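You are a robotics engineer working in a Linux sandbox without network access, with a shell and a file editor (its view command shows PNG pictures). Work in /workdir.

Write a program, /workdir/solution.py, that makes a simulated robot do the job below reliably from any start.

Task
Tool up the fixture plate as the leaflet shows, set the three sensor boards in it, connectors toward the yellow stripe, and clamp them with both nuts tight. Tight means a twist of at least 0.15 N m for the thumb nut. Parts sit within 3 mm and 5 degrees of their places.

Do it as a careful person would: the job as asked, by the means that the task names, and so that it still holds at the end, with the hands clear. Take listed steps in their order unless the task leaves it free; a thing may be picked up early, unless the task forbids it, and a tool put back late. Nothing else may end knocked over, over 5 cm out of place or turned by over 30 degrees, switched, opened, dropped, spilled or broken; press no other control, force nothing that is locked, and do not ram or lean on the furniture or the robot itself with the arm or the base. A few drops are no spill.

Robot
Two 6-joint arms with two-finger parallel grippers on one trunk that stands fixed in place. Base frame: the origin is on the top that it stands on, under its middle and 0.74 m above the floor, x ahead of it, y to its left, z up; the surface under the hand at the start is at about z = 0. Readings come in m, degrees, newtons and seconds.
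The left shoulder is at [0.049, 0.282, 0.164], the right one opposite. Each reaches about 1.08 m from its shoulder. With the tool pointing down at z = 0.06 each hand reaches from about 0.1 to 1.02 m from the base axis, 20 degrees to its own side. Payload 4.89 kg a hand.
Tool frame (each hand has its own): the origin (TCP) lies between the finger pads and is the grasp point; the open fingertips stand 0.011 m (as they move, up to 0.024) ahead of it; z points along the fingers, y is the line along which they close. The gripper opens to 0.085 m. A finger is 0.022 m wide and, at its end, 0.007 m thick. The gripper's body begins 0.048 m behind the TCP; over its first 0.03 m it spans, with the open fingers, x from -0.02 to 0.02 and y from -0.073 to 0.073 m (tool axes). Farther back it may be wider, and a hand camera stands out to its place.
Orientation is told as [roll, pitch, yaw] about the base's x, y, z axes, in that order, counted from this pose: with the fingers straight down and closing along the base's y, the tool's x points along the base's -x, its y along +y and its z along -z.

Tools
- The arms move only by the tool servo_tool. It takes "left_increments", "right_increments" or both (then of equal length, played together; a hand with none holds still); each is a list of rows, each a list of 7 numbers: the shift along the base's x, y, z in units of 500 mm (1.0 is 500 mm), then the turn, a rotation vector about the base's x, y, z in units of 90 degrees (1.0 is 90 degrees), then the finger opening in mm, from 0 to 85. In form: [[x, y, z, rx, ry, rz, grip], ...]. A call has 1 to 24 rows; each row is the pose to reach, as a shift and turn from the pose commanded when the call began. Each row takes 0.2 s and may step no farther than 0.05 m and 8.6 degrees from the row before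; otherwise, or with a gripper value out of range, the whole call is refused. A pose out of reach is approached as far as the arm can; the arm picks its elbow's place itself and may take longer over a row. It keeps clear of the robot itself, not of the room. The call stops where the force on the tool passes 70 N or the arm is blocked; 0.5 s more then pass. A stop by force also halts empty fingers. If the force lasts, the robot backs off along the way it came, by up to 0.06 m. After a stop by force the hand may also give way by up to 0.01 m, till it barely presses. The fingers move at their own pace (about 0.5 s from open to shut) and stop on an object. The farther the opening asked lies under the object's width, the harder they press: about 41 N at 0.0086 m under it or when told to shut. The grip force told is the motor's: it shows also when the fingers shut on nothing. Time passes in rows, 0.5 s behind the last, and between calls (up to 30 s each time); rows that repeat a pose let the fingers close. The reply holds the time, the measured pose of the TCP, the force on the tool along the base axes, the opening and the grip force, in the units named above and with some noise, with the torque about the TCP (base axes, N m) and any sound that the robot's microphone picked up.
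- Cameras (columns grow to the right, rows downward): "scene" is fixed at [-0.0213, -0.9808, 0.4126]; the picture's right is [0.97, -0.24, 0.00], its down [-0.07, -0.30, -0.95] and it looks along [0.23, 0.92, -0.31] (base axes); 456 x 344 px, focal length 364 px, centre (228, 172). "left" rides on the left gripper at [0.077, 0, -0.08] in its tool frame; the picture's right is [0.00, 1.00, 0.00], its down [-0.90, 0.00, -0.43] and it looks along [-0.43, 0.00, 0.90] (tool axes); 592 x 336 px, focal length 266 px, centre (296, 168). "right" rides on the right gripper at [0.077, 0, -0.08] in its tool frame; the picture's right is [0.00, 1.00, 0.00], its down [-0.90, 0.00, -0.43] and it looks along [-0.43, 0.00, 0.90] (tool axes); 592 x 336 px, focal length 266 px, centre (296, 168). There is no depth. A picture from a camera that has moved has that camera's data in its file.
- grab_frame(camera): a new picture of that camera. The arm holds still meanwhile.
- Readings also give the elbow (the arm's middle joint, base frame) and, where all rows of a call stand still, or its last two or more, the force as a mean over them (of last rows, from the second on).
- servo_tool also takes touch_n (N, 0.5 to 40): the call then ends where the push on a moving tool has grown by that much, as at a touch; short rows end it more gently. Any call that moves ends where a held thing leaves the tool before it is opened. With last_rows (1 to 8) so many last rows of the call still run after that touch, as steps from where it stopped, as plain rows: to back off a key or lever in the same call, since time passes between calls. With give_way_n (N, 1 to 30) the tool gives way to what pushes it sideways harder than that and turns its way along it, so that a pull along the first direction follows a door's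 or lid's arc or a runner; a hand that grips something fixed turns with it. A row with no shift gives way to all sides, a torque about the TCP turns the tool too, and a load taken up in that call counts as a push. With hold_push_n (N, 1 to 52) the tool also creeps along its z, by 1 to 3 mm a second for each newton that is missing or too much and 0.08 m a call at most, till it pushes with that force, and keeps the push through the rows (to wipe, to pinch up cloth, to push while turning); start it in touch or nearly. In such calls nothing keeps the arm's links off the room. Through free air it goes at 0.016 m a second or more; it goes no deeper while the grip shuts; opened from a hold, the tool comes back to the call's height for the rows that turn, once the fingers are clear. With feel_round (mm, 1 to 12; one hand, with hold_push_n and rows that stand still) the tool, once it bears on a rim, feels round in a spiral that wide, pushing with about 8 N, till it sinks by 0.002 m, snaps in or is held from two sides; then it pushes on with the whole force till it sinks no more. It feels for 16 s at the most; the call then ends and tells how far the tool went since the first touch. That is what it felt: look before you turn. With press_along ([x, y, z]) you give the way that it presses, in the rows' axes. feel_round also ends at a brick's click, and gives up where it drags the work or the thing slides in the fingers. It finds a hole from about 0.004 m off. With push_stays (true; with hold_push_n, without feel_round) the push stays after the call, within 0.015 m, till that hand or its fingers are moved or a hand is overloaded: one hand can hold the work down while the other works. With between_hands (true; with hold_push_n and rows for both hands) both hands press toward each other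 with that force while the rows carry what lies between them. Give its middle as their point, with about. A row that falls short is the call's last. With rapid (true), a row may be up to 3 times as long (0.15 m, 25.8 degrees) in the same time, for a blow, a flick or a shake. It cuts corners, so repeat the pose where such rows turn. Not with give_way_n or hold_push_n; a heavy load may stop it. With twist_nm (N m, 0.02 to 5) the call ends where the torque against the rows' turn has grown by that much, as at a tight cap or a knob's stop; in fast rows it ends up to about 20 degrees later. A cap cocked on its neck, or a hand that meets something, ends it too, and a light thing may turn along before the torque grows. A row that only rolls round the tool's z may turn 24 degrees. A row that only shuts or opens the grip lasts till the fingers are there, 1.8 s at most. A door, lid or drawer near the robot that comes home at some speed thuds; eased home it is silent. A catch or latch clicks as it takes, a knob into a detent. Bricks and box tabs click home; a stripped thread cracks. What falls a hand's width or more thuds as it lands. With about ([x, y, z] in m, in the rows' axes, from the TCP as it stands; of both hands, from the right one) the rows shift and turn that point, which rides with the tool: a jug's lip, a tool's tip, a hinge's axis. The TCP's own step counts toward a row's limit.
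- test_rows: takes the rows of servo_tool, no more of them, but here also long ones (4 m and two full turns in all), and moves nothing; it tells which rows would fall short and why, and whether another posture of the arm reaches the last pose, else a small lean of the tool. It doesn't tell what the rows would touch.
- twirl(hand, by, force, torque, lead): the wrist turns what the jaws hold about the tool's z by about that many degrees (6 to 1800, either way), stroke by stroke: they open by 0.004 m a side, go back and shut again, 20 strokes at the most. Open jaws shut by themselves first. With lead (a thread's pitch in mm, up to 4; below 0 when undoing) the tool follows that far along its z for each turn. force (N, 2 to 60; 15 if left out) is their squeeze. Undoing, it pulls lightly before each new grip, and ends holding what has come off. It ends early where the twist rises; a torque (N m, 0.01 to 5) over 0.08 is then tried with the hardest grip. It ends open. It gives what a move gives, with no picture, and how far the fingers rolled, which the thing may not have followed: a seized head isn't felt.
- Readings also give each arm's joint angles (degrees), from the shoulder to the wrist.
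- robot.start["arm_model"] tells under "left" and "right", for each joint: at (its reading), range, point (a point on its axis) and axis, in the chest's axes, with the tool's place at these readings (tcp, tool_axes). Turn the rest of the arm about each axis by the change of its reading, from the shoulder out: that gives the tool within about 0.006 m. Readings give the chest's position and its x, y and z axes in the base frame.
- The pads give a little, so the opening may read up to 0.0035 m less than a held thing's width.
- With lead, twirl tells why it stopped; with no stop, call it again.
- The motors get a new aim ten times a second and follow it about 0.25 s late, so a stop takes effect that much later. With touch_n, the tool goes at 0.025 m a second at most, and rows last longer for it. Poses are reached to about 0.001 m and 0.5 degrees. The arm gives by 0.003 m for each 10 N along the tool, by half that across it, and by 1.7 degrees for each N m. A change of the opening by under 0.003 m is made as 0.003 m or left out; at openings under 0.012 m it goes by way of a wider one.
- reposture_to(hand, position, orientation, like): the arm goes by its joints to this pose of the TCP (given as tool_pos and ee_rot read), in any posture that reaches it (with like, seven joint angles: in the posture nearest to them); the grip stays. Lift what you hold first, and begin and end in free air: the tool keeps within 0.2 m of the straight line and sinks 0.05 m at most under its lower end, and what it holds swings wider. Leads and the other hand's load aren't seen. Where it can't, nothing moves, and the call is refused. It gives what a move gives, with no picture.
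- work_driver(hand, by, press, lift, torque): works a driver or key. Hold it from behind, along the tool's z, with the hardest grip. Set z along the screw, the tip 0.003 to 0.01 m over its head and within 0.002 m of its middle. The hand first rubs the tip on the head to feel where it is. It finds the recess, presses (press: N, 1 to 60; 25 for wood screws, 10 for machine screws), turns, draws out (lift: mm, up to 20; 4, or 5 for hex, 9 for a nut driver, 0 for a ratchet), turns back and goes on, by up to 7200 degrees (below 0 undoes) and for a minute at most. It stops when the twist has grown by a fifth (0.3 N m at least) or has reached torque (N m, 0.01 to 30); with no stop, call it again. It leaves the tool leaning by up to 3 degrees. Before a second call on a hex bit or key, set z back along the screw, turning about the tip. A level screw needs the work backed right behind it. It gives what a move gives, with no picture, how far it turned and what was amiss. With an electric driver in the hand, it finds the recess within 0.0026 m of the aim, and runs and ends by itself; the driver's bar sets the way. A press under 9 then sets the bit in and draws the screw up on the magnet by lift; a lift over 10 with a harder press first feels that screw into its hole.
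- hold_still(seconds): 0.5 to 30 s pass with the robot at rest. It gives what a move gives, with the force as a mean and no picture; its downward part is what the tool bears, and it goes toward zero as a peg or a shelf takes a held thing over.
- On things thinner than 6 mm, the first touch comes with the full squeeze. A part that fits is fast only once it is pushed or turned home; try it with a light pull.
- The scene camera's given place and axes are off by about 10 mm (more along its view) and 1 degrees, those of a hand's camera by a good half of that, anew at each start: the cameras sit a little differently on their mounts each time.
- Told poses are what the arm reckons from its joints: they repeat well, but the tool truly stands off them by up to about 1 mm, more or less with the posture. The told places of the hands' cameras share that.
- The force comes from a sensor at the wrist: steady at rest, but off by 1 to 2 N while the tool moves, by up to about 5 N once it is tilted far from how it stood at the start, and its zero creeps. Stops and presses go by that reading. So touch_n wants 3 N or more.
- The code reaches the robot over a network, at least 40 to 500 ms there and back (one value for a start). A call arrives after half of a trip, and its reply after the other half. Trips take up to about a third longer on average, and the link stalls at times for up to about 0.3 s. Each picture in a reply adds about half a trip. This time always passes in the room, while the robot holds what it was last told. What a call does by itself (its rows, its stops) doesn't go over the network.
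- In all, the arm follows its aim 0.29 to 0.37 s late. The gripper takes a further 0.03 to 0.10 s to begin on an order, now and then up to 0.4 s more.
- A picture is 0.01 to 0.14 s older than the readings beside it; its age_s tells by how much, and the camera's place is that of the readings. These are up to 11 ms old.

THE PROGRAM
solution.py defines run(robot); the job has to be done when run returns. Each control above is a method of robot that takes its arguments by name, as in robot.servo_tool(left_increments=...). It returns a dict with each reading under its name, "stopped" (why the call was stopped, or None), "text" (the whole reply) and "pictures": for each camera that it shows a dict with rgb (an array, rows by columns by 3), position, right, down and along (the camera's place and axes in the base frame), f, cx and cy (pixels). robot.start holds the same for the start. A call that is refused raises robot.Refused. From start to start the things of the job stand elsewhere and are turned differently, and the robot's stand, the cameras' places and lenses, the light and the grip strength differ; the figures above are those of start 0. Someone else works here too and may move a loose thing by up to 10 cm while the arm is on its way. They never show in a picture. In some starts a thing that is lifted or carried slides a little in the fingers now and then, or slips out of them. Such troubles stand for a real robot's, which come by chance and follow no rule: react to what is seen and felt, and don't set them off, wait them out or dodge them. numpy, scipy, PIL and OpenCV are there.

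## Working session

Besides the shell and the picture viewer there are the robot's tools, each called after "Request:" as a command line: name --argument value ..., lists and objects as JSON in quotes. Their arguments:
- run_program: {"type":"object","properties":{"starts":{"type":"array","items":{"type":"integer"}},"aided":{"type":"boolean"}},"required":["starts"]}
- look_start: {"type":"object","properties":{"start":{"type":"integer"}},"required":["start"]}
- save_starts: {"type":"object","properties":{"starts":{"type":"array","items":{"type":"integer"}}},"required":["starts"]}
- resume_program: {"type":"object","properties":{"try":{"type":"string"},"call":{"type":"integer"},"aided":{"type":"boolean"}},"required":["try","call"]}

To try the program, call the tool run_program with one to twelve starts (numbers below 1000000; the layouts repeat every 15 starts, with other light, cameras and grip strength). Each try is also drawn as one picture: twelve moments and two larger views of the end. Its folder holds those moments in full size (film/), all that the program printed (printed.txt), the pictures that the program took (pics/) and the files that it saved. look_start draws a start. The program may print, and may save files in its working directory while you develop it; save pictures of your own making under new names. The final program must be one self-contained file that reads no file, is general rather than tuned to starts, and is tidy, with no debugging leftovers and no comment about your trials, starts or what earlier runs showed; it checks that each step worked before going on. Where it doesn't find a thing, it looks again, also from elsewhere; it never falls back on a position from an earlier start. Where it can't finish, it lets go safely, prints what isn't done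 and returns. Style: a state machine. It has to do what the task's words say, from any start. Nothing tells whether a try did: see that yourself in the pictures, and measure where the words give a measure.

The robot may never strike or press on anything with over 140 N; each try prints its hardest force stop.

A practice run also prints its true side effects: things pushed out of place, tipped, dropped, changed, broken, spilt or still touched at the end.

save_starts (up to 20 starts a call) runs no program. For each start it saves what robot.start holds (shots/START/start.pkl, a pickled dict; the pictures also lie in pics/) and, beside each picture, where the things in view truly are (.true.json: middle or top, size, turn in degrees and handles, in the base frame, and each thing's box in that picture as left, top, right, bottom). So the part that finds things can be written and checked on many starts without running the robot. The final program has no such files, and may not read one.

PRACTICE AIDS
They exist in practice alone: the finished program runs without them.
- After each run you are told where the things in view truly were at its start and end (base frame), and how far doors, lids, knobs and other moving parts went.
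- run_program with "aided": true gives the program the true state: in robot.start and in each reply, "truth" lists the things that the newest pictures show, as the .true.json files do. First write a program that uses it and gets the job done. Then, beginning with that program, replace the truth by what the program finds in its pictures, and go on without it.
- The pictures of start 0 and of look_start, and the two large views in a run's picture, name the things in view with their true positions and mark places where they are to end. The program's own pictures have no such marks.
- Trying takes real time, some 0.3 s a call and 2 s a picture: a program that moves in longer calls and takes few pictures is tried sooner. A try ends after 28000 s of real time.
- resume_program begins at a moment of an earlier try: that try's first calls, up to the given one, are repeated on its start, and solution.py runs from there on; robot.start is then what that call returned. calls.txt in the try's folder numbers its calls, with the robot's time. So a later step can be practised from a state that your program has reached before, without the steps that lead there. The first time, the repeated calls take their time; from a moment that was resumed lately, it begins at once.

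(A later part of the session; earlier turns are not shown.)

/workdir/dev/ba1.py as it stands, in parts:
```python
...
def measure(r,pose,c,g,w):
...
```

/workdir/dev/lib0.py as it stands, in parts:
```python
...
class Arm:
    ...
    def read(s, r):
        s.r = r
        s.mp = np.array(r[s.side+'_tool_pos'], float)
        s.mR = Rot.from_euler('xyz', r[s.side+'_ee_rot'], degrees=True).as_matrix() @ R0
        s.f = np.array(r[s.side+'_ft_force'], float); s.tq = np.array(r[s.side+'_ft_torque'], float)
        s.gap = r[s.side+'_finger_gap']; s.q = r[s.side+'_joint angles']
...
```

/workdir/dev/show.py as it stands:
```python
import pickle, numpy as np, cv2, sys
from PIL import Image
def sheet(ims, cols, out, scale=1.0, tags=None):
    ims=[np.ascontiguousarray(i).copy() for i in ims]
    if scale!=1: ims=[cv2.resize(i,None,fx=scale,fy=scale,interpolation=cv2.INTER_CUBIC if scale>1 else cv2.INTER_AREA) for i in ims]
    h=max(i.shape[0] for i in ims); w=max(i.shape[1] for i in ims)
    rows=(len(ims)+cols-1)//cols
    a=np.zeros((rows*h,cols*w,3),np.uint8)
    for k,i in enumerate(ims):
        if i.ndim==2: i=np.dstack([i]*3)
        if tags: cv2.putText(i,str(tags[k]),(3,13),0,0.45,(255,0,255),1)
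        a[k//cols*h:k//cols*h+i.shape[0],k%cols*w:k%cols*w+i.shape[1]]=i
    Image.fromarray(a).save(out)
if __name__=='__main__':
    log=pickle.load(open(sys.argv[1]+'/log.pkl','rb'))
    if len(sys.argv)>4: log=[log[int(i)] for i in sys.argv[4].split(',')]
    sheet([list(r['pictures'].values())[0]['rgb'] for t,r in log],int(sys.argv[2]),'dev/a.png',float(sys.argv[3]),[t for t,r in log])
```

View /workdir/dev/a.png

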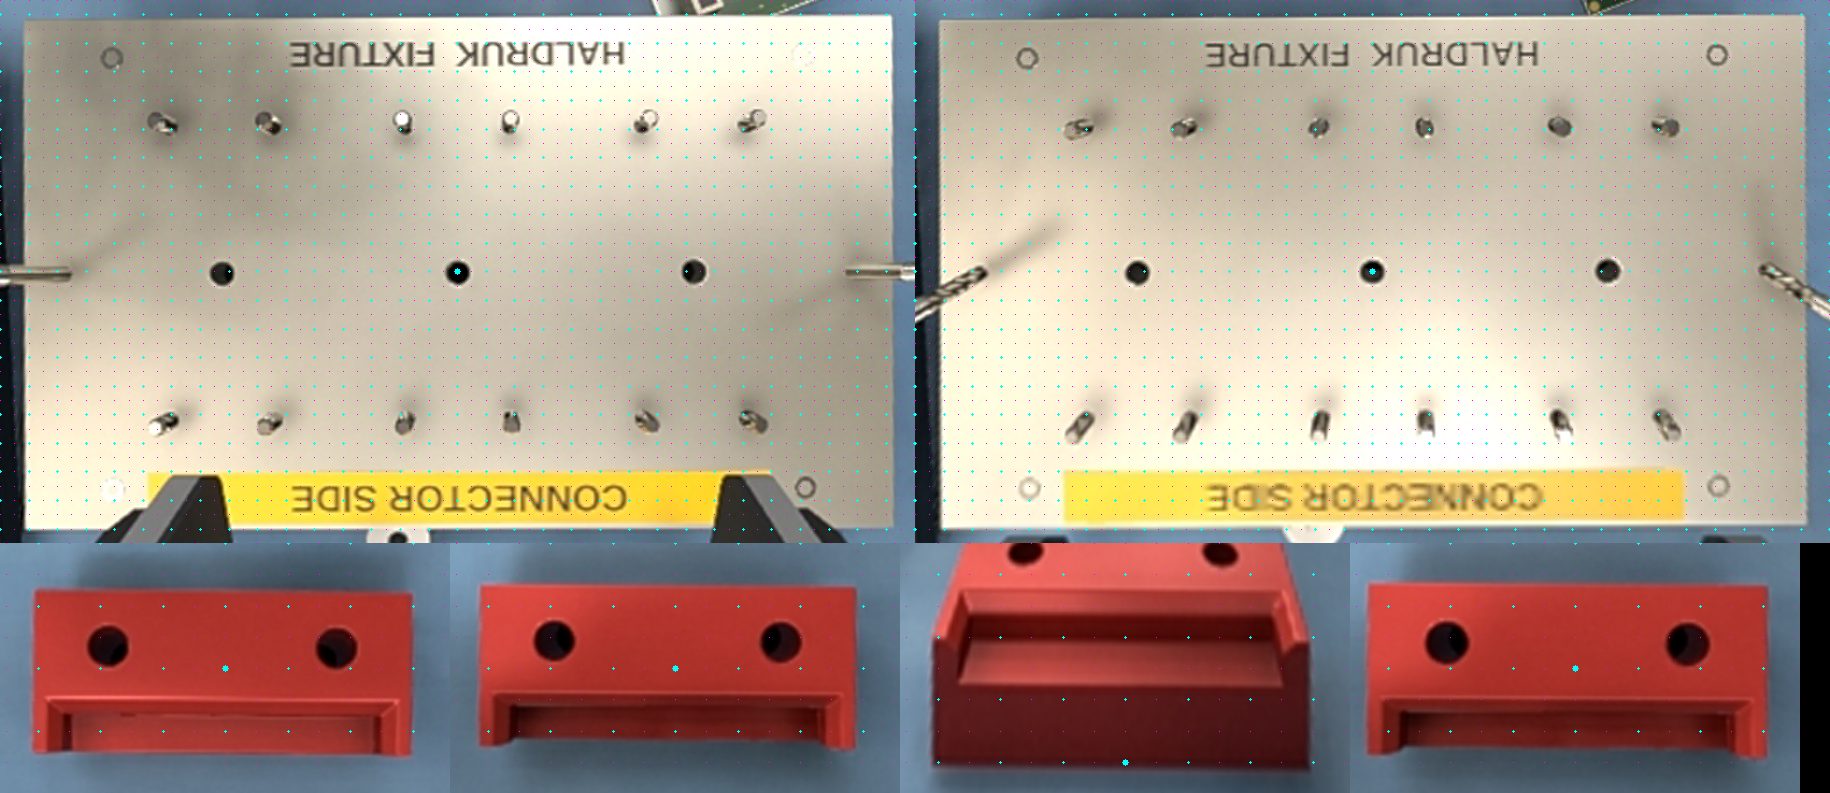

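```bash
cd /workdir; mkdir -p src; cat > src/a_head.py <<'E'
"""Tools up the fixture plate as the leaflet shows and clamps three sensor boards in it.

Lengths are in metres and angles in degrees unless a name says otherwise. A pose is a
4 x 4 matrix. Parts have their origin in the middle of their underside.
"""
import itertools
import math

import cv2
import numpy as np
from scipy.spatial.transform import Rotation

MM = 0.001
UP = np.array([0.0, 0.0, 1.0])


# --------------------------------------------------------------------------------------
# Poses
# --------------------------------------------------------------------------------------

def pose(position=(0.0, 0.0, 0.0), rotation=None):
    result = np.eye(4)
    result[:3, 3] = position
    if rotation is not None:
        result[:3, :3] = rotation
    return result


def turn(axis, degrees):
    """A turn about 'x', 'y' or 'z' as a pose."""
    i, j = {"x": (1, 2), "y": (2, 0), "z": (0, 1)}[axis]
    c, s = math.cos(math.radians(degrees)), math.sin(math.radians(degrees))
    result = np.eye(4)
    result[i, i], result[i, j], result[j, i], result[j, j] = c, -s, s, c
    return result


def flat(x, y, z=0.0, yaw=0.0):
    return pose((x, y, z)) @ turn("z", yaw)


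def raised(frame, height):
    return pose((0.0, 0.0, height)) @ frame


def inverse(frame):
    return pose(-frame[:3, :3].T @ frame[:3, 3], frame[:3, :3].T)


def apply(frame, points):
    return np.asarray(points) @ frame[:3, :3].T + frame[:3, 3]


def nudged(frame, step):
    """The pose shifted by step[:3] and turned about its origin by step[3:] (radians)."""
    return pose(frame[:3, 3] + step[:3], cv2.Rodrigues(np.asarray(step[3:], float))[0] @ frame[:3, :3])


def difference(frame, start):
    """The step that nudges start onto frame."""
    spin = Rotation.from_matrix(frame[:3, :3] @ start[:3, :3].T).as_rotvec()
    return np.concatenate([frame[:3, 3] - start[:3, 3], spin])


def distance(a, b):
    return float(np.linalg.norm(a[:3, 3] - b[:3, 3]))


def angle_between(a, b):
    return math.degrees(np.linalg.norm(difference(a, b)[3:]))


def yaw_of(frame):
    return math.degrees(math.atan2(frame[1, 0] - frame[0, 1], frame[0, 0] + frame[1, 1]))


def tilt_of(frame):
    return math.degrees(math.acos(np.clip(frame[2, 2], -1.0, 1.0)))


def wrap(degrees, period=360.0):
    return (degrees + period / 2) % period - period / 2


def unit(vectors):
    vectors = np.asarray(vectors, float)
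    return vectors / np.maximum(np.linalg.norm(vectors, axis=-1, keepdims=True), 1e-12)


def spread(shift, lean, spin=None):
    """Standard deviations of a pose: shift (one or three values), lean and spin (degrees)."""
    angles = np.radians([lean, lean, lean if spin is None else spin])
    return np.concatenate([np.broadcast_to(shift, 3), angles])


DOWN = turn("y", 180.0)


def hand_pose(position, yaw=0.0, pitch=0.0, roll=0.0):
    """The tool pointing down; a positive pitch swings its camera up and over it."""
    return pose(position) @ turn("z", yaw) @ turn("y", pitch) @ turn("x", roll) @ DOWN

E
cat > src/b_kin.py <<'E'

# --------------------------------------------------------------------------------------
# The arms: joints and bulk
# --------------------------------------------------------------------------------------

class Kinematics:
    """One arm with its elbow up. The left arm is worked out as the mirror of a right one."""

    def __init__(self, start, side):
        model = start["arm_model"][side]
        self.mirror = np.diag([1.0, -1.0 if side == "left" else 1.0, 1.0, 1.0])
        chest = np.array(start["chest position"])
        points = (np.array(model["point"]) + chest) @ self.mirror[:3, :3]
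        axes = np.array(model["axis"]) @ self.mirror[:3, :3]
        tcp = (np.array(model["tcp"]) + chest) @ self.mirror[:3, :3]
        across = axes[1]
        self.base = points[0]
        self.upper = np.linalg.norm(np.cross(points[3] - points[1], across))
        self.fore = np.linalg.norm(np.cross(points[4] - points[3], across))
        self.offset = (points[5] - points[0]) @ across
        self.wrist = abs((points[6] - points[5]) @ axes[5])
        self.hand = abs((tcp - points[5]) @ axes[6])
        self.limits = np.delete(np.array(model["range"]), 2, axis=0)

    def joints(self, tool):
        """The six joint angles for a pose of the tool, or None where it is out of reach."""
        tool = self.mirror @ tool @ self.mirror
        x, z = tool[:3, 0], tool[:3, 2]
        centre = tool[:3, 3] - self.hand * z - self.base
        radius = math.hypot(centre[0], centre[1])
        if radius < self.offset + 0.012:
            return None
        swing = math.atan2(centre[1], centre[0]) - math.asin(self.offset / radius)
        ahead = np.array([math.cos(swing), math.sin(swing), 0.0])
        across = np.array([-ahead[1], ahead[0], 0.0])
        if abs(z @ across) > 0.95:
            return None
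        link = unit(np.cross(z, across))
        out, up = (centre - self.wrist * link) @ ahead, (centre - self.wrist * link)[2]
        bend = (out ** 2 + up ** 2 - self.upper ** 2 - self.fore ** 2) / (2 * self.upper * self.fore)
        if abs(bend) > 0.985:
            return None
        elbow = math.acos(bend)
        lift = math.atan2(out, up) - math.atan2(self.fore * math.sin(elbow), self.upper + self.fore * bend)
        nod = lift + elbow - math.atan2(-link[2], link @ ahead)
        roll = math.atan2(-x @ np.cross(z, link), -x @ link)
        angles = np.degrees([swing, lift, elbow, nod, math.pi / 2 - math.asin(z @ across), roll])
        inside = (angles > self.limits[:, 0] + 2.0) & (angles < self.limits[:, 1] - 2.0)
        return angles if inside.all() else None

    def frames(self, angles):
        """For rows of joint angles: the arm's own directions, its joints' places, the tool poses."""
        q = np.radians(np.atleast_2d(angles))
        sin, cos = (lambda a: np.sin(a)[:, None]), (lambda a: np.cos(a)[:, None])
        ahead = np.stack([np.cos(q[:, 0]), np.sin(q[:, 0]), 0 * q[:, 0]], axis=1)
        across = np.cross(UP, ahead)
        elbow = self.base + self.upper * (ahead * sin(q[:, 1]) + UP * cos(q[:, 1]))
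        wrist = elbow + self.fore * (ahead * sin(q[:, 1] + q[:, 2]) + UP * cos(q[:, 1] + q[:, 2]))
        nod = q[:, 1] + q[:, 2] - q[:, 3]
        link = ahead * cos(nod) - UP * sin(nod)
        z = -np.cross(link, across) * sin(q[:, 4]) + across * cos(q[:, 4])
        x = -link * cos(q[:, 5]) - np.cross(z, link) * sin(q[:, 5])
        centre = wrist + self.offset * across + self.wrist * link
        tools = np.tile(np.eye(4), (len(q), 1, 1))
        tools[:, :3] = np.stack([x, np.cross(z, x), z, centre + self.hand * z], axis=2)
        return across, link, elbow, wrist, centre, self.mirror @ tools @ self.mirror

    def tools(self, angles):
        return self.frames(angles)[-1]

    def balls(self, angles):
        """Balls that fill the links: centres (rows, balls, 3), radii, and each ball's link.

        Links: 0 foot, 1 shoulder, 2 upper arm, 3 forearm, 4 wrist, 5 flange.
        """
        across, link, elbow, wrist, centre, tools = self.frames(angles)
        base = np.broadcast_to(self.base, across.shape)
        z = tools[:, :3, 2] @ self.mirror[:3, :3]
        side = self.offset * across
        rods = [(0, base - 0.10 * UP, base + 0.02 * UP, 0.060, 5),
                (1, base + 0.038 * across, base + 0.158 * across, 0.060, 5),
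                (2, base + 0.138 * across, elbow + 0.138 * across, 0.050, 14),
                (3, elbow + 0.027 * across, elbow + 0.147 * across, 0.056, 4),
                (3, elbow + 0.007 * across, wrist + 0.007 * across, 0.040, 14),
                (4, wrist - 0.013 * across, wrist + side, 0.041, 6),
                (4, wrist + side - 0.01 * link, centre, 0.041, 5),
                (5, centre - 0.02 * z, centre + 0.10 * z, 0.041, 6)]
        centres = [a + (b - a) * t for _, a, b, _, n in rods for t in np.linspace(0, 1, n)]
        radii = np.array([rod[3] for rod in rods for _ in range(rod[4])])
        links = np.array([rod[0] for rod in rods for _ in range(rod[4])])
        return np.stack(centres, axis=1) @ self.mirror[:3, :3], radii, links

E
cat > dev/tk.py <<'E'
import pickle
for f in ('a_head','b_kin'): exec(open(f'src/{f}.py').read())
np.set_printoptions(precision=4,suppress=True,linewidth=200)
log=pickle.load(open('data/close0.pkl','rb')); st=pickle.load(open('shots/0/start.pkl','rb'))
K={s:Kinematics(st,s) for s in('left','right')}
for k in K.values(): print(k.base,k.upper,k.fore,k.offset,k.wrist,k.hand)
e=[];f=[]
for t,r in log:
    s=r['side']; a=r['arm']; T=pose(a[s+'_tool_pos'],Rotation.from_euler('xyz',a[s+'_ee_rot'],degrees=True).as_matrix())@DOWN
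    q=np.delete(a[s+'_joint angles'],2); j=K[s].joints(T)
    e.append(j-q); f.append(difference(K[s].tools(q)[0],T))
print(np.abs(e).max(0),np.abs(f).max(0))
for s in range(15):
    st=pickle.load(open(f'shots/{s}/start.pkl','rb')); print(Kinematics(st,'left').base,Kinematics(st,'right').base,end=';')
E
python3 dev/tk.py
```

```text
[ 0.06   -0.4201  0.164 ] 0.4250592999365472 0.39190519334796936 -0.13400568000000002 0.09996625999999997 0.24198698000000005
[ 0.06   -0.4199  0.164 ] 0.425029500494345 0.39197526860207765 0.13401427999999999 0.09997130999999997 0.24202192
[82.5687  6.7212  2.8765 27.273  21.8811 82.4989] [0.2224 0.2679 0.0008 0.0016 0.0023 0.002 ]
[ 0.06   -0.4201  0.164 ] [ 0.06   -0.4199  0.164 ];[ 0.0602 -0.4199  0.1638] [ 0.0602 -0.4201  0.1638];[ 0.0601 -0.4199  0.1641] [ 0.0601 -0.4201  0.1641];[ 0.0601 -0.42    0.164 ] [ 0.0601 -0.42    0.164 ];[ 0.0598 -0.4201  0.164 ] [ 0.0598 -0.4199  0.164 ];[ 0.0601 -0.4199  0.164 ] [ 0.0601 -0.4201  0.164 ];[ 0.06   -0.4198  0.1639] [ 0.06   -0.4202  0.1639];[ 0.0602 -0.42    0.1642] [ 0.0602 -0.42    0.1642];[ 0.06   -0.4199  0.164 ] [ 0.06   -0.4201  0.164 ];[ 0.0598 -0.4199  0.164 ] [ 0.0598 -0.4201  0.164 ];[ 0.0599 -0.42    0.1639] [ 0.0599 -0.42    0.1639];[ 0.0601 -0.4201  0.1639] [ 0.0601 -0.4199  0.1639];[ 0.06   -0.4201  0.164 ] [ 0.06   -0.4199  0.164 ];[ 0.06   -0.4201  0.1639] [ 0.06   -0.4199  0.1639];[ 0.06   -0.4199  0.1642] [ 0.06   -0.4201  0.1642];
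```

```bash
cd /workdir; sed -i 's/self.offset = (points\[5\] - points\[0\]) @ across/self.offset = abs((points[5] - points[0]) @ across)/' src/b_kin.py; python3 dev/tk.py | head -3
cat > src/c_shapes.py <<'E'

# --------------------------------------------------------------------------------------
# Shapes of the plate, the parts and the hand
# --------------------------------------------------------------------------------------

PLATE_TOP = 0.042
PLATE_HALF = (0.089, 0.151)
SLOTS = (-0.082, 0.0, 0.082)
STUDS = (-0.138, 0.138)
STUD_HEIGHT = 0.048
DOWEL_HEIGHT = 0.010
DOWEL_ROW = 0.0515
LEDGE = 0.014
PEG = 0.010
BOARD_THICKNESS = 0.0016

# Colour mixes that rise on crossing an edge outward.
BRIGHTER = (0.33, 0.34, 0.33)
DARKER = (-0.33, -0.34, -0.33)
OFF_RED = (-0.3, 0.5, 0.5)
OFF_YELLOW = (-0.15, 0.0, 1.0)
OFF_GREY = (-1.0, 0.0, 0.4)
ANY = (0.0, 0.0, 0.0)


class Shape:
    """Solid boxes and upright cylinders, and the edges on them that a camera can measure.

    An edge point has a tangent, an outward direction, a colour cue and a role: a STEP is
    measured wherever it shows, a RIDGE is a thin bright line, an OUTLINE is measured only
    where the shape does not lie behind it.
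    """

    STEP, RIDGE, OUTLINE = 0, 1, 2

    def __init__(self):
        self.boxes, self.cylinders, self.sides = [], [], []
        self.edges = np.zeros((0, 14))

    def _add(self, points, tangents, outward, cue, role, weight):
        columns = [np.broadcast_to(c, (len(points), 3)) for c in (points, tangents, outward, cue)]
        extra = np.broadcast_to([role, weight], (len(points), 2))
        self.edges = np.vstack([self.edges, np.hstack(columns + [extra])])

    def line(self, a, b, outward, cue, role=STEP, pitch=0.003, weight=1.0):
        a, b = np.array(a, float), np.array(b, float)
        length = np.linalg.norm(b - a)
        count = max(1, round(length / pitch) - 1)
        points = a + (b - a) * ((np.arange(count) + 1) / (count + 1))[:, None]
        self._add(points, (b - a) / length, unit(outward), cue, role, weight)

    def rectangle(self, x0, x1, y0, y1, z, cue, role=STEP, pitch=0.003, weight=1.0):
        corners = [(x0, y0, z), (x1, y0, z), (x1, y1, z), (x0, y1, z)]
        for k, outward in enumerate([(0, -1, 0), (1, 0, 0), (0, 1, 0), (-1, 0, 0)]):
            self.line(corners[k], corners[(k + 1) % 4], outward, cue, role, pitch, weight)

    def circle(self, centre, radius, cue, role=STEP, count=12, weight=1.0, lean=0.0):
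        angles = (np.arange(count) + 0.5) * 2 * math.pi / count
        radial = np.stack([np.cos(angles), np.sin(angles), 0 * angles], axis=1)
        self._add(np.array(centre) + radius * radial, np.cross(UP, radial), unit(radial + lean * UP), cue, role, weight)

    def box(self, x0, x1, y0, y1, z0, z1, cue=None, pitch=0.003):
        low, high = np.array([x0, y0, z0]), np.array([x1, y1, z1])
        self.boxes.append((low, high))
        if cue is None:
            return
        for along in range(3):
            others = [axis for axis in range(3) if axis != along]
            for ends in itertools.product((0, 1), repeat=2):
                a, b, outward = low.copy(), high.copy(), np.zeros(3)
                for axis, end in zip(others, ends):
                    a[axis] = b[axis] = (low, high)[end][axis]
                    outward[axis] = 2 * end - 1
                self.line(a, b, outward, cue, self.OUTLINE, pitch)

    def cylinder(self, x, y, radius, z0, z1, cue=None):
        self.cylinders.append((np.array([x, y]), radius, z0, z1))
        if cue is not None:
            self.circle((x, y, z0), radius, cue, self.OUTLINE, 24, lean=-1.0)
            self.circle((x, y, z1), radius, cue, self.OUTLINE, 24, lean=1.0)
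            self.sides.append((np.array([x, y]), radius, z0, z1, cue))

    def hides(self, eye, points):
        """Which points the shape hides from the eye; all in the shape's own axes."""
        rays = points - eye
        rays = np.where(np.abs(rays) < 1e-9, 1e-9, rays)
        hidden = np.zeros(len(points), bool)
        for low, high in self.boxes:
            a, b = (low - eye) / rays, (high - eye) / rays
            enter, leave = np.minimum(a, b).max(axis=1), np.maximum(a, b).min(axis=1)
            hidden |= (enter < leave) & (enter < 1.0) & (leave > 0.0)
        for centre, radius, z0, z1 in self.cylinders:
            start, square = eye[:2] - centre, (rays[:, :2] ** 2).sum(axis=1)
            middle = -(rays[:, :2] @ start) / square
            rest = middle ** 2 - (start @ start - radius ** 2) / square
            half = np.sqrt(np.maximum(rest, 0.0))
            a, b = (z0 - eye[2]) / rays[:, 2], (z1 - eye[2]) / rays[:, 2]
            enter, leave = np.maximum(middle - half, np.minimum(a, b)), np.minimum(middle + half, np.maximum(a, b))
            hidden |= (rest > 0) & (enter < leave) & (enter < 1.0) & (leave > 0.0)
        return hidden

    def edges_from(self, eye):
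        """The edge points in sight from the eye, and their outward directions across the sight line."""
        extra = Shape()
        for centre, radius, z0, z1, cue in self.sides:
            toward = eye[:2] - centre
            if np.linalg.norm(toward) > 2.5 * radius:
                for sign in (-1, 1):
                    angle = math.atan2(toward[1], toward[0]) + sign * math.acos(radius / np.linalg.norm(toward))
                    radial = np.array([math.cos(angle), math.sin(angle), 0.0])
                    foot = np.append(centre, 0.0) + radius * radial
                    extra.line(foot + z0 * UP, foot + z1 * UP, radial, cue, self.OUTLINE, 0.002)
        edges = np.vstack([self.edges, extra.edges])
        points, sight = edges[:, :3], unit(edges[:, :3] - eye)
        outward = np.cross(edges[:, 3:6], sight)
        steep = np.linalg.norm(outward, axis=1) > 0.3
        outward = unit(outward) * np.sign((outward * edges[:, 6:9]).sum(axis=1))[:, None]
        outline = edges[:, 12] == self.OUTLINE
        probe = np.where(outline[:, None], points + 0.5 * MM * outward + 0.2 * sight, points - 0.5 * MM * sight)
        keep = steep & ~self.hides(eye, probe)
        return edges[keep], outward[keep]

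    def skin(self, pitch):
        """Points spread through the shape, its corners included."""
        def steps(a, b):
            return np.linspace(a, b, max(2, math.ceil((b - a) / pitch) + 1))

        points = [p for low, high in self.boxes for p in itertools.product(*map(steps, low, high))]
        for centre, radius, z0, z1 in self.cylinders:
            for r, z in itertools.product(steps(0.0, radius), steps(z0, z1)):
                angles = np.linspace(0, 2 * math.pi, max(1, math.ceil(2 * math.pi * r / min(pitch, radius / 2))), False)
                points += [(centre[0] + r * math.cos(a), centre[1] + r * math.sin(a), z) for a in angles]
        return np.array(points)


def plate_shape():
    """The plate, with its origin in the middle of its top and x toward the yellow stripe."""
    shape, (hx, hy) = Shape(), PLATE_HALF
    shape.box(-hx, hx, -hy, hy, -PLATE_TOP, 0.0)
    shape.rectangle(-hx, hx, -hy, hy, 0.0, OFF_GREY, pitch=0.006)
    shape.line((0.0696, -0.108, 0), (0.0696, 0.108, 0), (-1, 0, 0), OFF_YELLOW, pitch=0.006)
    for sign in (-1, 1):
        shape.line((0.0696, sign * 0.108, 0), (0.087, sign * 0.108, 0), (0, sign, 0), OFF_YELLOW)
    for y in SLOTS:
        shape.circle((0, y, 0), 0.0039, BRIGHTER)
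        for x, dy in itertools.product((-DOWEL_ROW, DOWEL_ROW), (-0.018, 0.018)):
            shape.cylinder(x, y + dy, 0.003, 0.0, DOWEL_HEIGHT)
    for y in STUDS:
        shape.cylinder(0.0, y, 0.003, 0.0, STUD_HEIGHT)
    return shape


def pin_shape():
    shape = Shape()
    shape.cylinder(0, 0, 0.0036, 0.0, PEG)
    shape.cylinder(0, 0, 0.007, PEG, PEG + LEDGE, OFF_GREY)
    return shape


def block_shape():
    """The stop block, with its ledge toward +x."""
    shape = Shape()
    shape.box(-0.013, 0.013, -0.030, 0.030, 0.0, LEDGE, OFF_RED)
    shape.box(-0.013, 0.0045, -0.030, 0.030, 0.0, 0.021, OFF_RED)
    for y0, y1 in ((-0.030, -0.0275), (0.0275, 0.030)):
        shape.box(-0.013, 0.013, y0, y1, 0.0, 0.021, OFF_RED)
    shape.edges = shape.edges[np.unique(shape.edges[:, :3].round(5), axis=0, return_index=True)[1]]
    for y in (-0.018, 0.018):
        shape.circle((-0.004, y, 0.021), 0.0033, (1.0, 0.0, 0.0), weight=2.0)
    return shape


def sleeve_shape():
    shape = Shape()
    shape.cylinder(0, 0, 0.009, 0.0, 0.019, OFF_YELLOW)
    shape.circle((0, 0, 0.019), 0.0036, (0.6, 0.4, 0.0))
    return shape


def nut_shape():
    shape = Shape()
    shape.cylinder(0, 0, 0.008, 0.0, 0.008)
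    shape.cylinder(0, 0, 0.013, 0.008, 0.020, ANY)
    shape.circle((0, 0, 0.020), 0.003, BRIGHTER, weight=2.0)
    return shape


def bar_shape():
    """The hold-down bar, along y, on its rubber pad."""
    shape = Shape()
    shape.box(-0.011, 0.011, -0.151, 0.151, 0.003, 0.015, BRIGHTER, pitch=0.005)
    shape.box(-0.008, 0.008, -0.115, 0.115, 0.0, 0.003)
    for y in STUDS:
        shape.circle((0, y, 0.015), 0.0035, BRIGHTER)
    return shape


def board_shape():
    """The sensor board, with its connector toward +x."""
    shape, top = Shape(), BOARD_THICKNESS
    shape.box(-0.040, 0.040, -0.025, 0.025, 0.0, top)
    shape.box(0.020, 0.032, -0.015, 0.015, top, 0.0125)
    shape.rectangle(-0.0395, 0.0395, -0.0245, 0.0245, top, BRIGHTER, Shape.RIDGE)
    return shape


def fingertip(gap):
    """How far the fingertips stand ahead of the TCP at an opening."""
    return math.sqrt(0.05715 ** 2 - (gap / 2 - 0.005) ** 2) - 0.0325


def finger_shape(gap):
    """Both fingers and their links in the tool's axes."""
    shape, half, tip = Shape(), gap / 2, fingertip(gap)
    for sign in (-1, 1):
        for width, y0, y1, z0, z1 in ((0.011, half, half + 0.0075, tip - 0.038, tip),
                                      (0.008, half + 0.005, half + 0.015, tip - 0.038, tip - 0.018),
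                                      (0.014, half + 0.002, half + 0.031, tip - 0.060, tip - 0.034)):
            shape.box(-width, width, min(sign * y0, sign * y1), max(sign * y0, sign * y1), z0, z1)
    reach = 0.058 + 0.015 * gap / 0.085
    shape.box(-0.020, 0.020, -reach, reach, -0.085, -0.048)
    return shape


def palm_shape():
    """The gripper's housing and the camera on its bracket, in the tool's axes."""
    shape = Shape()
    shape.cylinder(0, 0, 0.042, -0.150, -0.078)
    shape.box(0.030, 0.095, -0.024, 0.024, -0.125, -0.072)
    return shape


PLATE = plate_shape()
SHAPES = {"pin": pin_shape(), "block": block_shape(), "board": board_shape(),
          "sleeve": sleeve_shape(), "bar": bar_shape(), "nut": nut_shape()}

E
cat > src/d_view.py <<'E'

# --------------------------------------------------------------------------------------
# Pictures, and fitting shapes to them
# --------------------------------------------------------------------------------------

class View:
    """A hand camera's picture with the pose and the opening that the hand had."""

    def __init__(self, picture, arm, tool, gap):
        self.rgb = np.asarray(picture["rgb"])
        self.smooth = cv2.GaussianBlur(self.rgb.astype(np.float32), (0, 0), 0.6)
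        self.focal, self.centre = picture["f"], np.array([picture["cx"], picture["cy"]]) - 0.5
        self.arm, self.tool, self.gap = arm, tool, gap
        self.fingers = finger_shape(gap)

    @property
    def camera(self):
        return self.tool @ self.arm.mount

    def project(self, points):
        """Pixels and depths of points."""
        local = apply(inverse(self.camera), points)
        depth = np.maximum(local[..., 2], 1e-4)
        return local[..., :2] / depth[..., None] * self.focal + self.centre, depth

    def on_level(self, pixels, height):
        """Where the sight lines through pixels meet a level plane."""
        camera, pixels = self.camera, np.asarray(pixels, float)
        rays = np.concatenate([(pixels - self.centre) / self.focal, np.ones(pixels.shape[:-1] + (1,))], axis=-1)
        rays = rays @ camera[:3, :3].T
        return camera[:3, 3] + rays * ((height - camera[2, 3]) / np.minimum(rays[..., 2], -1e-3))[..., None]

    def within(self, pixels, border=3.0):
        size = np.array(self.rgb.shape[1::-1])
        return ((pixels >= border) & (pixels <= size - 1 - border)).all(axis=-1)

    def shows(self, points, others=()):
        """Which points lie in the picture, behind neither a finger nor one of the other things."""
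        seen = self.within(self.project(points)[0])
        for shape, frame in ((self.fingers, self.tool), *others):
            back = inverse(frame)
            seen &= ~shape.hides(apply(back, self.camera[:3, 3]), apply(back, points))
        return seen

    def sample(self, pixels, image=None):
        pixels = np.asarray(pixels, np.float32)
        return cv2.remap(self.smooth if image is None else image, pixels[..., 0], pixels[..., 1],
                         cv2.INTER_LINEAR if image is not None else cv2.INTER_CUBIC, borderMode=cv2.BORDER_REPLICATE)


class Matches:
    """A shape's edge points, each with the strongest fitting edge in a picture near it."""

    STEP = 0.25

    def __init__(self, view, shape, frame, width, others=()):
        self.view = view
        eye = view.camera[:3, 3]
        edges, outward = shape.edges_from(apply(inverse(frame), eye))
        points, outward = apply(frame, edges[:, :3]), outward @ frame[:3, :3].T
        pixels, depth = view.project(points)
        margin = outward * (depth * 2.5 / view.focal)[:, None]
        lift = unit(eye - points) * MM
        seen = view.shows(points + margin + lift, others) & view.shows(points - margin + lift, others)
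        self.edges, pixels = edges[seen], pixels[seen]
        self.normals = unit(view.project(points[seen] + 1e-4 * outward[seen])[0] - pixels)
        self.found, self.strength = pixels, np.zeros(len(pixels))
        if len(pixels):
            self._search(pixels, width)

    def _search(self, pixels, width):
        pad = 8
        offsets = np.arange(-round(width / self.STEP) - pad, round(width / self.STEP) + pad + 1) * self.STEP
        profile = self.view.sample(pixels[:, None] + self.normals[:, None] * offsets[None, :, None])
        cue = self.edges[:, None, 9:12]
        slope = (profile[:, pad + 2:2 - pad] - profile[:, pad - 2:-pad - 2]) / (4 * self.STEP)
        response = np.where(cue.any(axis=2), (slope * cue).sum(axis=2), np.linalg.norm(slope, axis=2) / 1.7)
        crest = 2 * profile[:, pad:-pad] - profile[:, 2 * pad - 1:-1] - profile[:, 1:1 - 2 * pad]
        response = np.where(self.edges[:, 12:13] == Shape.RIDGE, (crest * cue).sum(axis=2) / 4, response)
        offsets = offsets[pad:-pad]
        middle = response[:, 1:-1]
        peaks = np.where((middle >= response[:, :-2]) & (middle > response[:, 2:]), middle, 0.0)
        best = (peaks * (1 - 0.5 * (offsets[1:-1] / width) ** 2)).argmax(axis=1)
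        rows = np.arange(len(best))
        a, b, c = response[rows, best], response[rows, best + 1], response[rows, best + 2]
        offset = offsets[best + 1] + self.STEP * np.clip(0.5 * (a - c) / np.minimum(a - 2 * b + c, -1e-6), -1, 1)
        self.found, self.strength = pixels + self.normals * offset[:, None], np.maximum(peaks[rows, best], 0.0)

    def errors(self, frame):
        """Pixel errors of the edge points, and their derivatives by a nudge of the pose."""
        points, camera = apply(frame, self.edges[:, :3]), self.view.camera
        pixels, depth = self.view.project(points)
        plane = (pixels - self.view.centre) / self.view.focal
        slope = np.column_stack([self.normals, -(self.normals * plane).sum(axis=1)])
        slope = slope @ camera[:3, :3].T * (self.view.focal / depth)[:, None]
        errors = ((pixels - self.found) * self.normals).sum(axis=1)
        return errors, np.hstack([slope, np.cross(points - frame[:3, 3], slope)])

    def trust(self, errors, scale):
        return np.clip((self.strength - 2.0) / 5.0, 0.0, 1.0) / (1 + (errors / scale) ** 2) ** 2


class Fit:
    """A shape's pose refined on pictures.

    frame is the pose, information what the pictures tell about it, support the share of the
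    edge points in sight that found their edge and count the number that did.
    """

    PIXEL_NOISE = 0.6

    def __init__(self, shape, start, views, deviation, widths=(6, 4, 2.5, 2), others=(), expected=None):
        expected = start if expected is None else expected
        prior, frame = np.diag(1 / np.asarray(deviation) ** 2), start
        for width in widths:
            self.matches = [Matches(view, shape, frame, width, others) for view in views]
            weights = np.concatenate([m.edges[:, 13] for m in self.matches])
            for scale in (width, width / 2, width / 2.5):
                results = [m.errors(frame) for m in self.matches]
                errors, slopes = np.concatenate([r[0] for r in results]), np.vstack([r[1] for r in results])
                trust = np.concatenate([m.trust(r[0], scale) for m, r in zip(self.matches, results)])
                weighted = slopes.T * trust * weights / self.PIXEL_NOISE ** 2
                self.information = weighted @ slopes
                pull = weighted @ errors + prior @ difference(frame, expected)
                frame = nudged(frame, -np.linalg.solve(self.information + prior, pull))
        self.frame = frame
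        self.hits = np.concatenate([m.trust(m.errors(frame)[0], 1.5) for m in self.matches])
        self.edges = np.vstack([m.edges for m in self.matches])
        self.count = float(self.hits.sum())
        self.support = float(self.hits @ weights / max(weights.sum(), 1.0))
        self.deviation = np.sqrt(np.diag(np.linalg.inv(self.information + prior)))


def calibrate(arm, views, plate):
    """Finds how the camera sits on the hand from views of the plate; returns the plate's pose.

    Returns None if too few of the views show the plate.
    """
    nominal = arm.mount
    reading_noise = np.diag(spread(0.25 * MM, 0.07) ** 2)
    prior = np.concatenate([spread(6 * MM, 0.6), spread((0.1, 0.1, 0.4 * MM), 0.06, 30.0)])
    state = np.zeros(12)
    for widths in ((16, 10, 6, 3, 2), (3, 2, 2)):
        sightings = []
        for view in views:
            fit = Fit(PLATE, nudged(plate, state[6:]), [view], spread(8 * MM, 1.0, 3.0), widths)
            if fit.support > 0.5 and fit.count > 60:
                noise = np.linalg.inv(fit.information + np.eye(6)) + reading_noise
                sightings.append((view, inverse(view.camera) @ fit.frame, np.linalg.cholesky(np.linalg.inv(noise)).T))
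        if len(sightings) < 4:
            arm.mount = nominal
            return None

        def errors(x):
            mount, place = nudged(nominal, x[:6]), nudged(plate, x[6:])
            gaps = [w @ difference(view.tool @ mount @ seen, place) for view, seen, w in sightings]
            return np.concatenate([g / math.sqrt(max(1.0, np.linalg.norm(g) / 5)) for g in gaps] + [x / prior])

        for _ in range(5):
            now = errors(state)
            slopes = np.column_stack([(errors(state + 1e-6 * e) - now) / 1e-6 for e in np.eye(12)])
            state = state - np.linalg.lstsq(slopes, now, rcond=None)[0]
        arm.mount = nudged(nominal, state[:6])
    return nudged(plate, state[6:])

E
cat > dev/env.py <<'E'
import pickle, sys, glob, json, time
sys.path.insert(0,'/workdir/dev')
from show import sheet
for _f in sorted(glob.glob('/workdir/src/[a-y]_*.py')): exec(compile(open(_f).read(),_f,'exec'))
np.set_printoptions(precision=4,suppress=True,linewidth=200)
NOMINAL=pose((0.077,0,-0.08),Rotation.from_euler('xyz',[-25.5,0,90],degrees=True).as_matrix())
class FakeArm:
    def __init__(s,side): s.side=side; s.mount=NOMINAL.copy()
def reading(a,s): return pose(a[s+'_tool_pos'],Rotation.from_euler('xyz',a[s+'_ee_rot'],degrees=True).as_matrix())@DOWN
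def load(path):
    arms={s:FakeArm(s) for s in('left','right')}; out=[]
    for t,r in pickle.load(open(path,'rb')):
        s=r['side']; v=View(list(r['pictures'].values())[0],arms[s],reading(r['arm'],s),r['arm'][s+'_finger_gap']); v.tag=t; v.truth=r.get('truth'); out.append(v)
    return arms,out
def draw(view,shape,frame,scale=5,size=None,others=(),width=2.5):
    m=Matches(view,shape,frame,width,others); px=view.project(apply(frame,m.edges[:,:3]))[0]
    allp=view.project(apply(frame,shape.skin(1)))[0]
    c=(allp.min(0)+allp.max(0))/2; h=(allp.max(0)-allp.min(0))/2+8 if size is None else np.array(size)/2
    o=c-h; W=(2*h*scale).astype(int)
    im=cv2.warpAffine(view.rgb,np.array([[scale,0,-o[0]*scale],[0,scale,-o[1]*scale]],float),tuple(W),flags=cv2.INTER_CUBIC)
    for p,f,s in zip(px,m.found,m.strength):
        cv2.circle(im,tuple(((p-o)*scale).round().astype(int)),1,(0,255,0),-1)
        if s>3: cv2.circle(im,tuple(((f-o)*scale).round().astype(int)),1,(255,0,255),-1)
    return im
def fmt(T): return '(%.1f %.1f %.1f | yaw %.2f tilt %.2f)'%(*(T[:3,3]*1000),yaw_of(T),tilt_of(T))
E
cat > dev/t1.py <<'E'
exec(open('/workdir/dev/env.py').read())
arms,V=load('data/close0.pkl')
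for s,a in arms.items():
    vs=[v for v in V if v.arm is a and v.tag=='cal']
    for sel in (range(0,13,2),range(1,13,2),[0,2,4,6,8,11],range(13)):
        a.mount=NOMINAL.copy(); t=time.time(); P=calibrate(a,[vs[i] for i in sel],flat(0.306,-0.041,0.042))
        d=difference(a.mount,NOMINAL); print(s,fmt(P),d[:3]*1000,np.degrees(d[3:]),round(time.time()-t,1))
    for v in vs:
        f=Fit(PLATE,P,[v],spread((3*MM,3*MM,3*MM),0.1,1)); print('   ',fmt(f.frame),round(f.support,2))
pickle.dump({s:a.mount for s,a in arms.items()},open('data/mount0.pkl','wb'))
ims=[]
for k,T,idx in (('block',flat(0.452,0.247,0,197),[40,41,43,47]),('pin',flat(0.37,-0.32),[52,53,57]),('sleeve',flat(0.431,-0.393),[54,55,59]),('nut',flat(0.347,-0.382),[56,57,53])):
    f=Fit(SHAPES[k],T,[V[i] for i in idx],spread((3*MM,3*MM,1*MM),0.1,3 if k=='block' else 0.01)); print(k,fmt(f.frame),f.support)
    ims+=[draw(V[i],SHAPES[k],f.frame,2.4 if k=='block' else 6,(160,160) if k=='block' else (64,64)) for i in idx]
sheet(ims,5,'dev/a.png')
E
python3 dev/t1.py
```

```text
[ 0.06   -0.4201  0.164 ] 0.4250592999365472 0.39190519334796936 0.13400568000000002 0.09996625999999997 0.24198698000000005
[ 0.06   -0.4199  0.164 ] 0.425029500494345 0.39197526860207765 0.13401427999999999 0.09997130999999997 0.24202192
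[0.0824 0.1164 0.1202 0.1419 0.0803 0.1253] [0.0006 0.0006 0.0008 0.0016 0.0023 0.002 ]
left (305.3 -40.7 42.1 | yaw 0.25 tilt 0.05) [-1.071   1.2308  3.1045] [ 0.2205  0.1679 -0.2201] 0.2
left (304.0 -40.1 42.1 | yaw -0.63 tilt 0.11) [-1.9682  1.6218  7.8445] [-0.1345  0.3799  0.6558] 0.2
left (304.0 -40.1 42.0 | yaw 0.13 tilt 0.10) [-1.8849  1.4006  8.3095] [ 0.0855  0.3011 -0.0981] 0.2
left (304.1 -40.0 42.2 | yaw 0.09 tilt 0.16) [-1.9384  1.2605  8.0426] [ 0.0158  0.3286 -0.0643] 0.4
    (304.2 -39.8 42.2 | yaw 0.05 tilt 0.19) 0.98
    (304.9 -39.9 42.3 | yaw 0.09 tilt 0.21) 0.95
    (304.6 -39.9 41.8 | yaw 0.17 tilt 0.23) 0.96
    (304.4 -40.0 42.1 | yaw 0.07 tilt 0.21) 0.96
    (304.3 -40.3 41.7 | yaw 0.12 tilt 0.18) 0.96
    (304.1 -40.0 41.6 | yaw 0.17 tilt 0.19) 0.96
    (304.3 -40.2 42.0 | yaw 0.15 tilt 0.21) 0.96
    (304.8 -40.1 41.7 | yaw 0.05 tilt 0.25) 0.97
    (304.1 -39.8 42.1 | yaw 0.15 tilt 0.24) 0.95
    (304.6 -40.0 41.8 | yaw 0.08 tilt 0.29) 0.97
    (304.2 -39.8 42.0 | yaw 0.12 tilt 0.23) 0.96
    (304.0 -40.1 41.8 | yaw 0.10 tilt 0.25) 0.95
    (304.3 -40.4 42.5 | yaw 0.09 tilt 0.16) 0.96
right (305.0 -40.0 41.9 | yaw 0.08 tilt 0.03) [-1.4626  1.1353  0.5242] [0.2591 0.0409 0.3682] 0.2
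right (304.9 -40.1 42.0 | yaw 0.13 tilt 0.08) [-1.4022  1.1363  0.4746] [0.2667 0.0924 0.3337] 0.2
right (305.0 -40.1 42.0 | yaw 0.04 tilt 0.02) [-1.4339  1.3785  0.4234] [0.3066 0.063  0.4118] 0.2
right (305.0 -40.0 42.0 | yaw 0.06 tilt 0.07) [-1.5225  1.2161  0.4348] [0.2655 0.0809 0.3984] 0.4
    (304.9 -39.7 42.0 | yaw 0.03 tilt 0.08) 0.94
    (305.0 -40.1 41.8 | yaw 0.07 tilt 0.07) 0.95
    (305.0 -39.9 42.1 | yaw 0.02 tilt 0.06) 0.97
    (305.1 -40.2 41.8 | yaw 0.09 tilt 0.07) 0.94
    (305.3 -40.1 42.0 | yaw 0.05 tilt 0.08) 0.92
    (304.9 -39.9 41.9 | yaw 0.04 tilt 0.09) 0.95
    (305.0 -40.2 41.7 | yaw 0.05 tilt 0.04) 0.95
    (304.9 -39.9 42.2 | yaw 0.11 tilt 0.13) 0.91
    (305.1 -40.1 42.0 | yaw 0.04 tilt 0.07) 0.95
    (305.0 -39.9 42.4 | yaw 0.02 tilt 0.20) 0.97
    (304.9 -39.7 41.9 | yaw 0.07 tilt 0.09) 0.95
    (305.0 -40.3 41.8 | yaw 0.07 tilt 0.07) 0.96
    (304.9 -40.1 42.0 | yaw 0.13 tilt 0.06) 0.94
block (451.6 246.3 0.1 | yaw -162.79 tilt 0.05) 0.8008857977512338
pin (369.9 -319.8 -0.6 | yaw 0.00 tilt 0.01) 0.924145443229633
sleeve (431.8 -392.7 -1.0 | yaw -0.00 tilt 0.01) 0.7048247255134555
nut (346.9 -382.2 -0.5 | yaw -0.00 tilt 0.01) 0.6404725983053806
```

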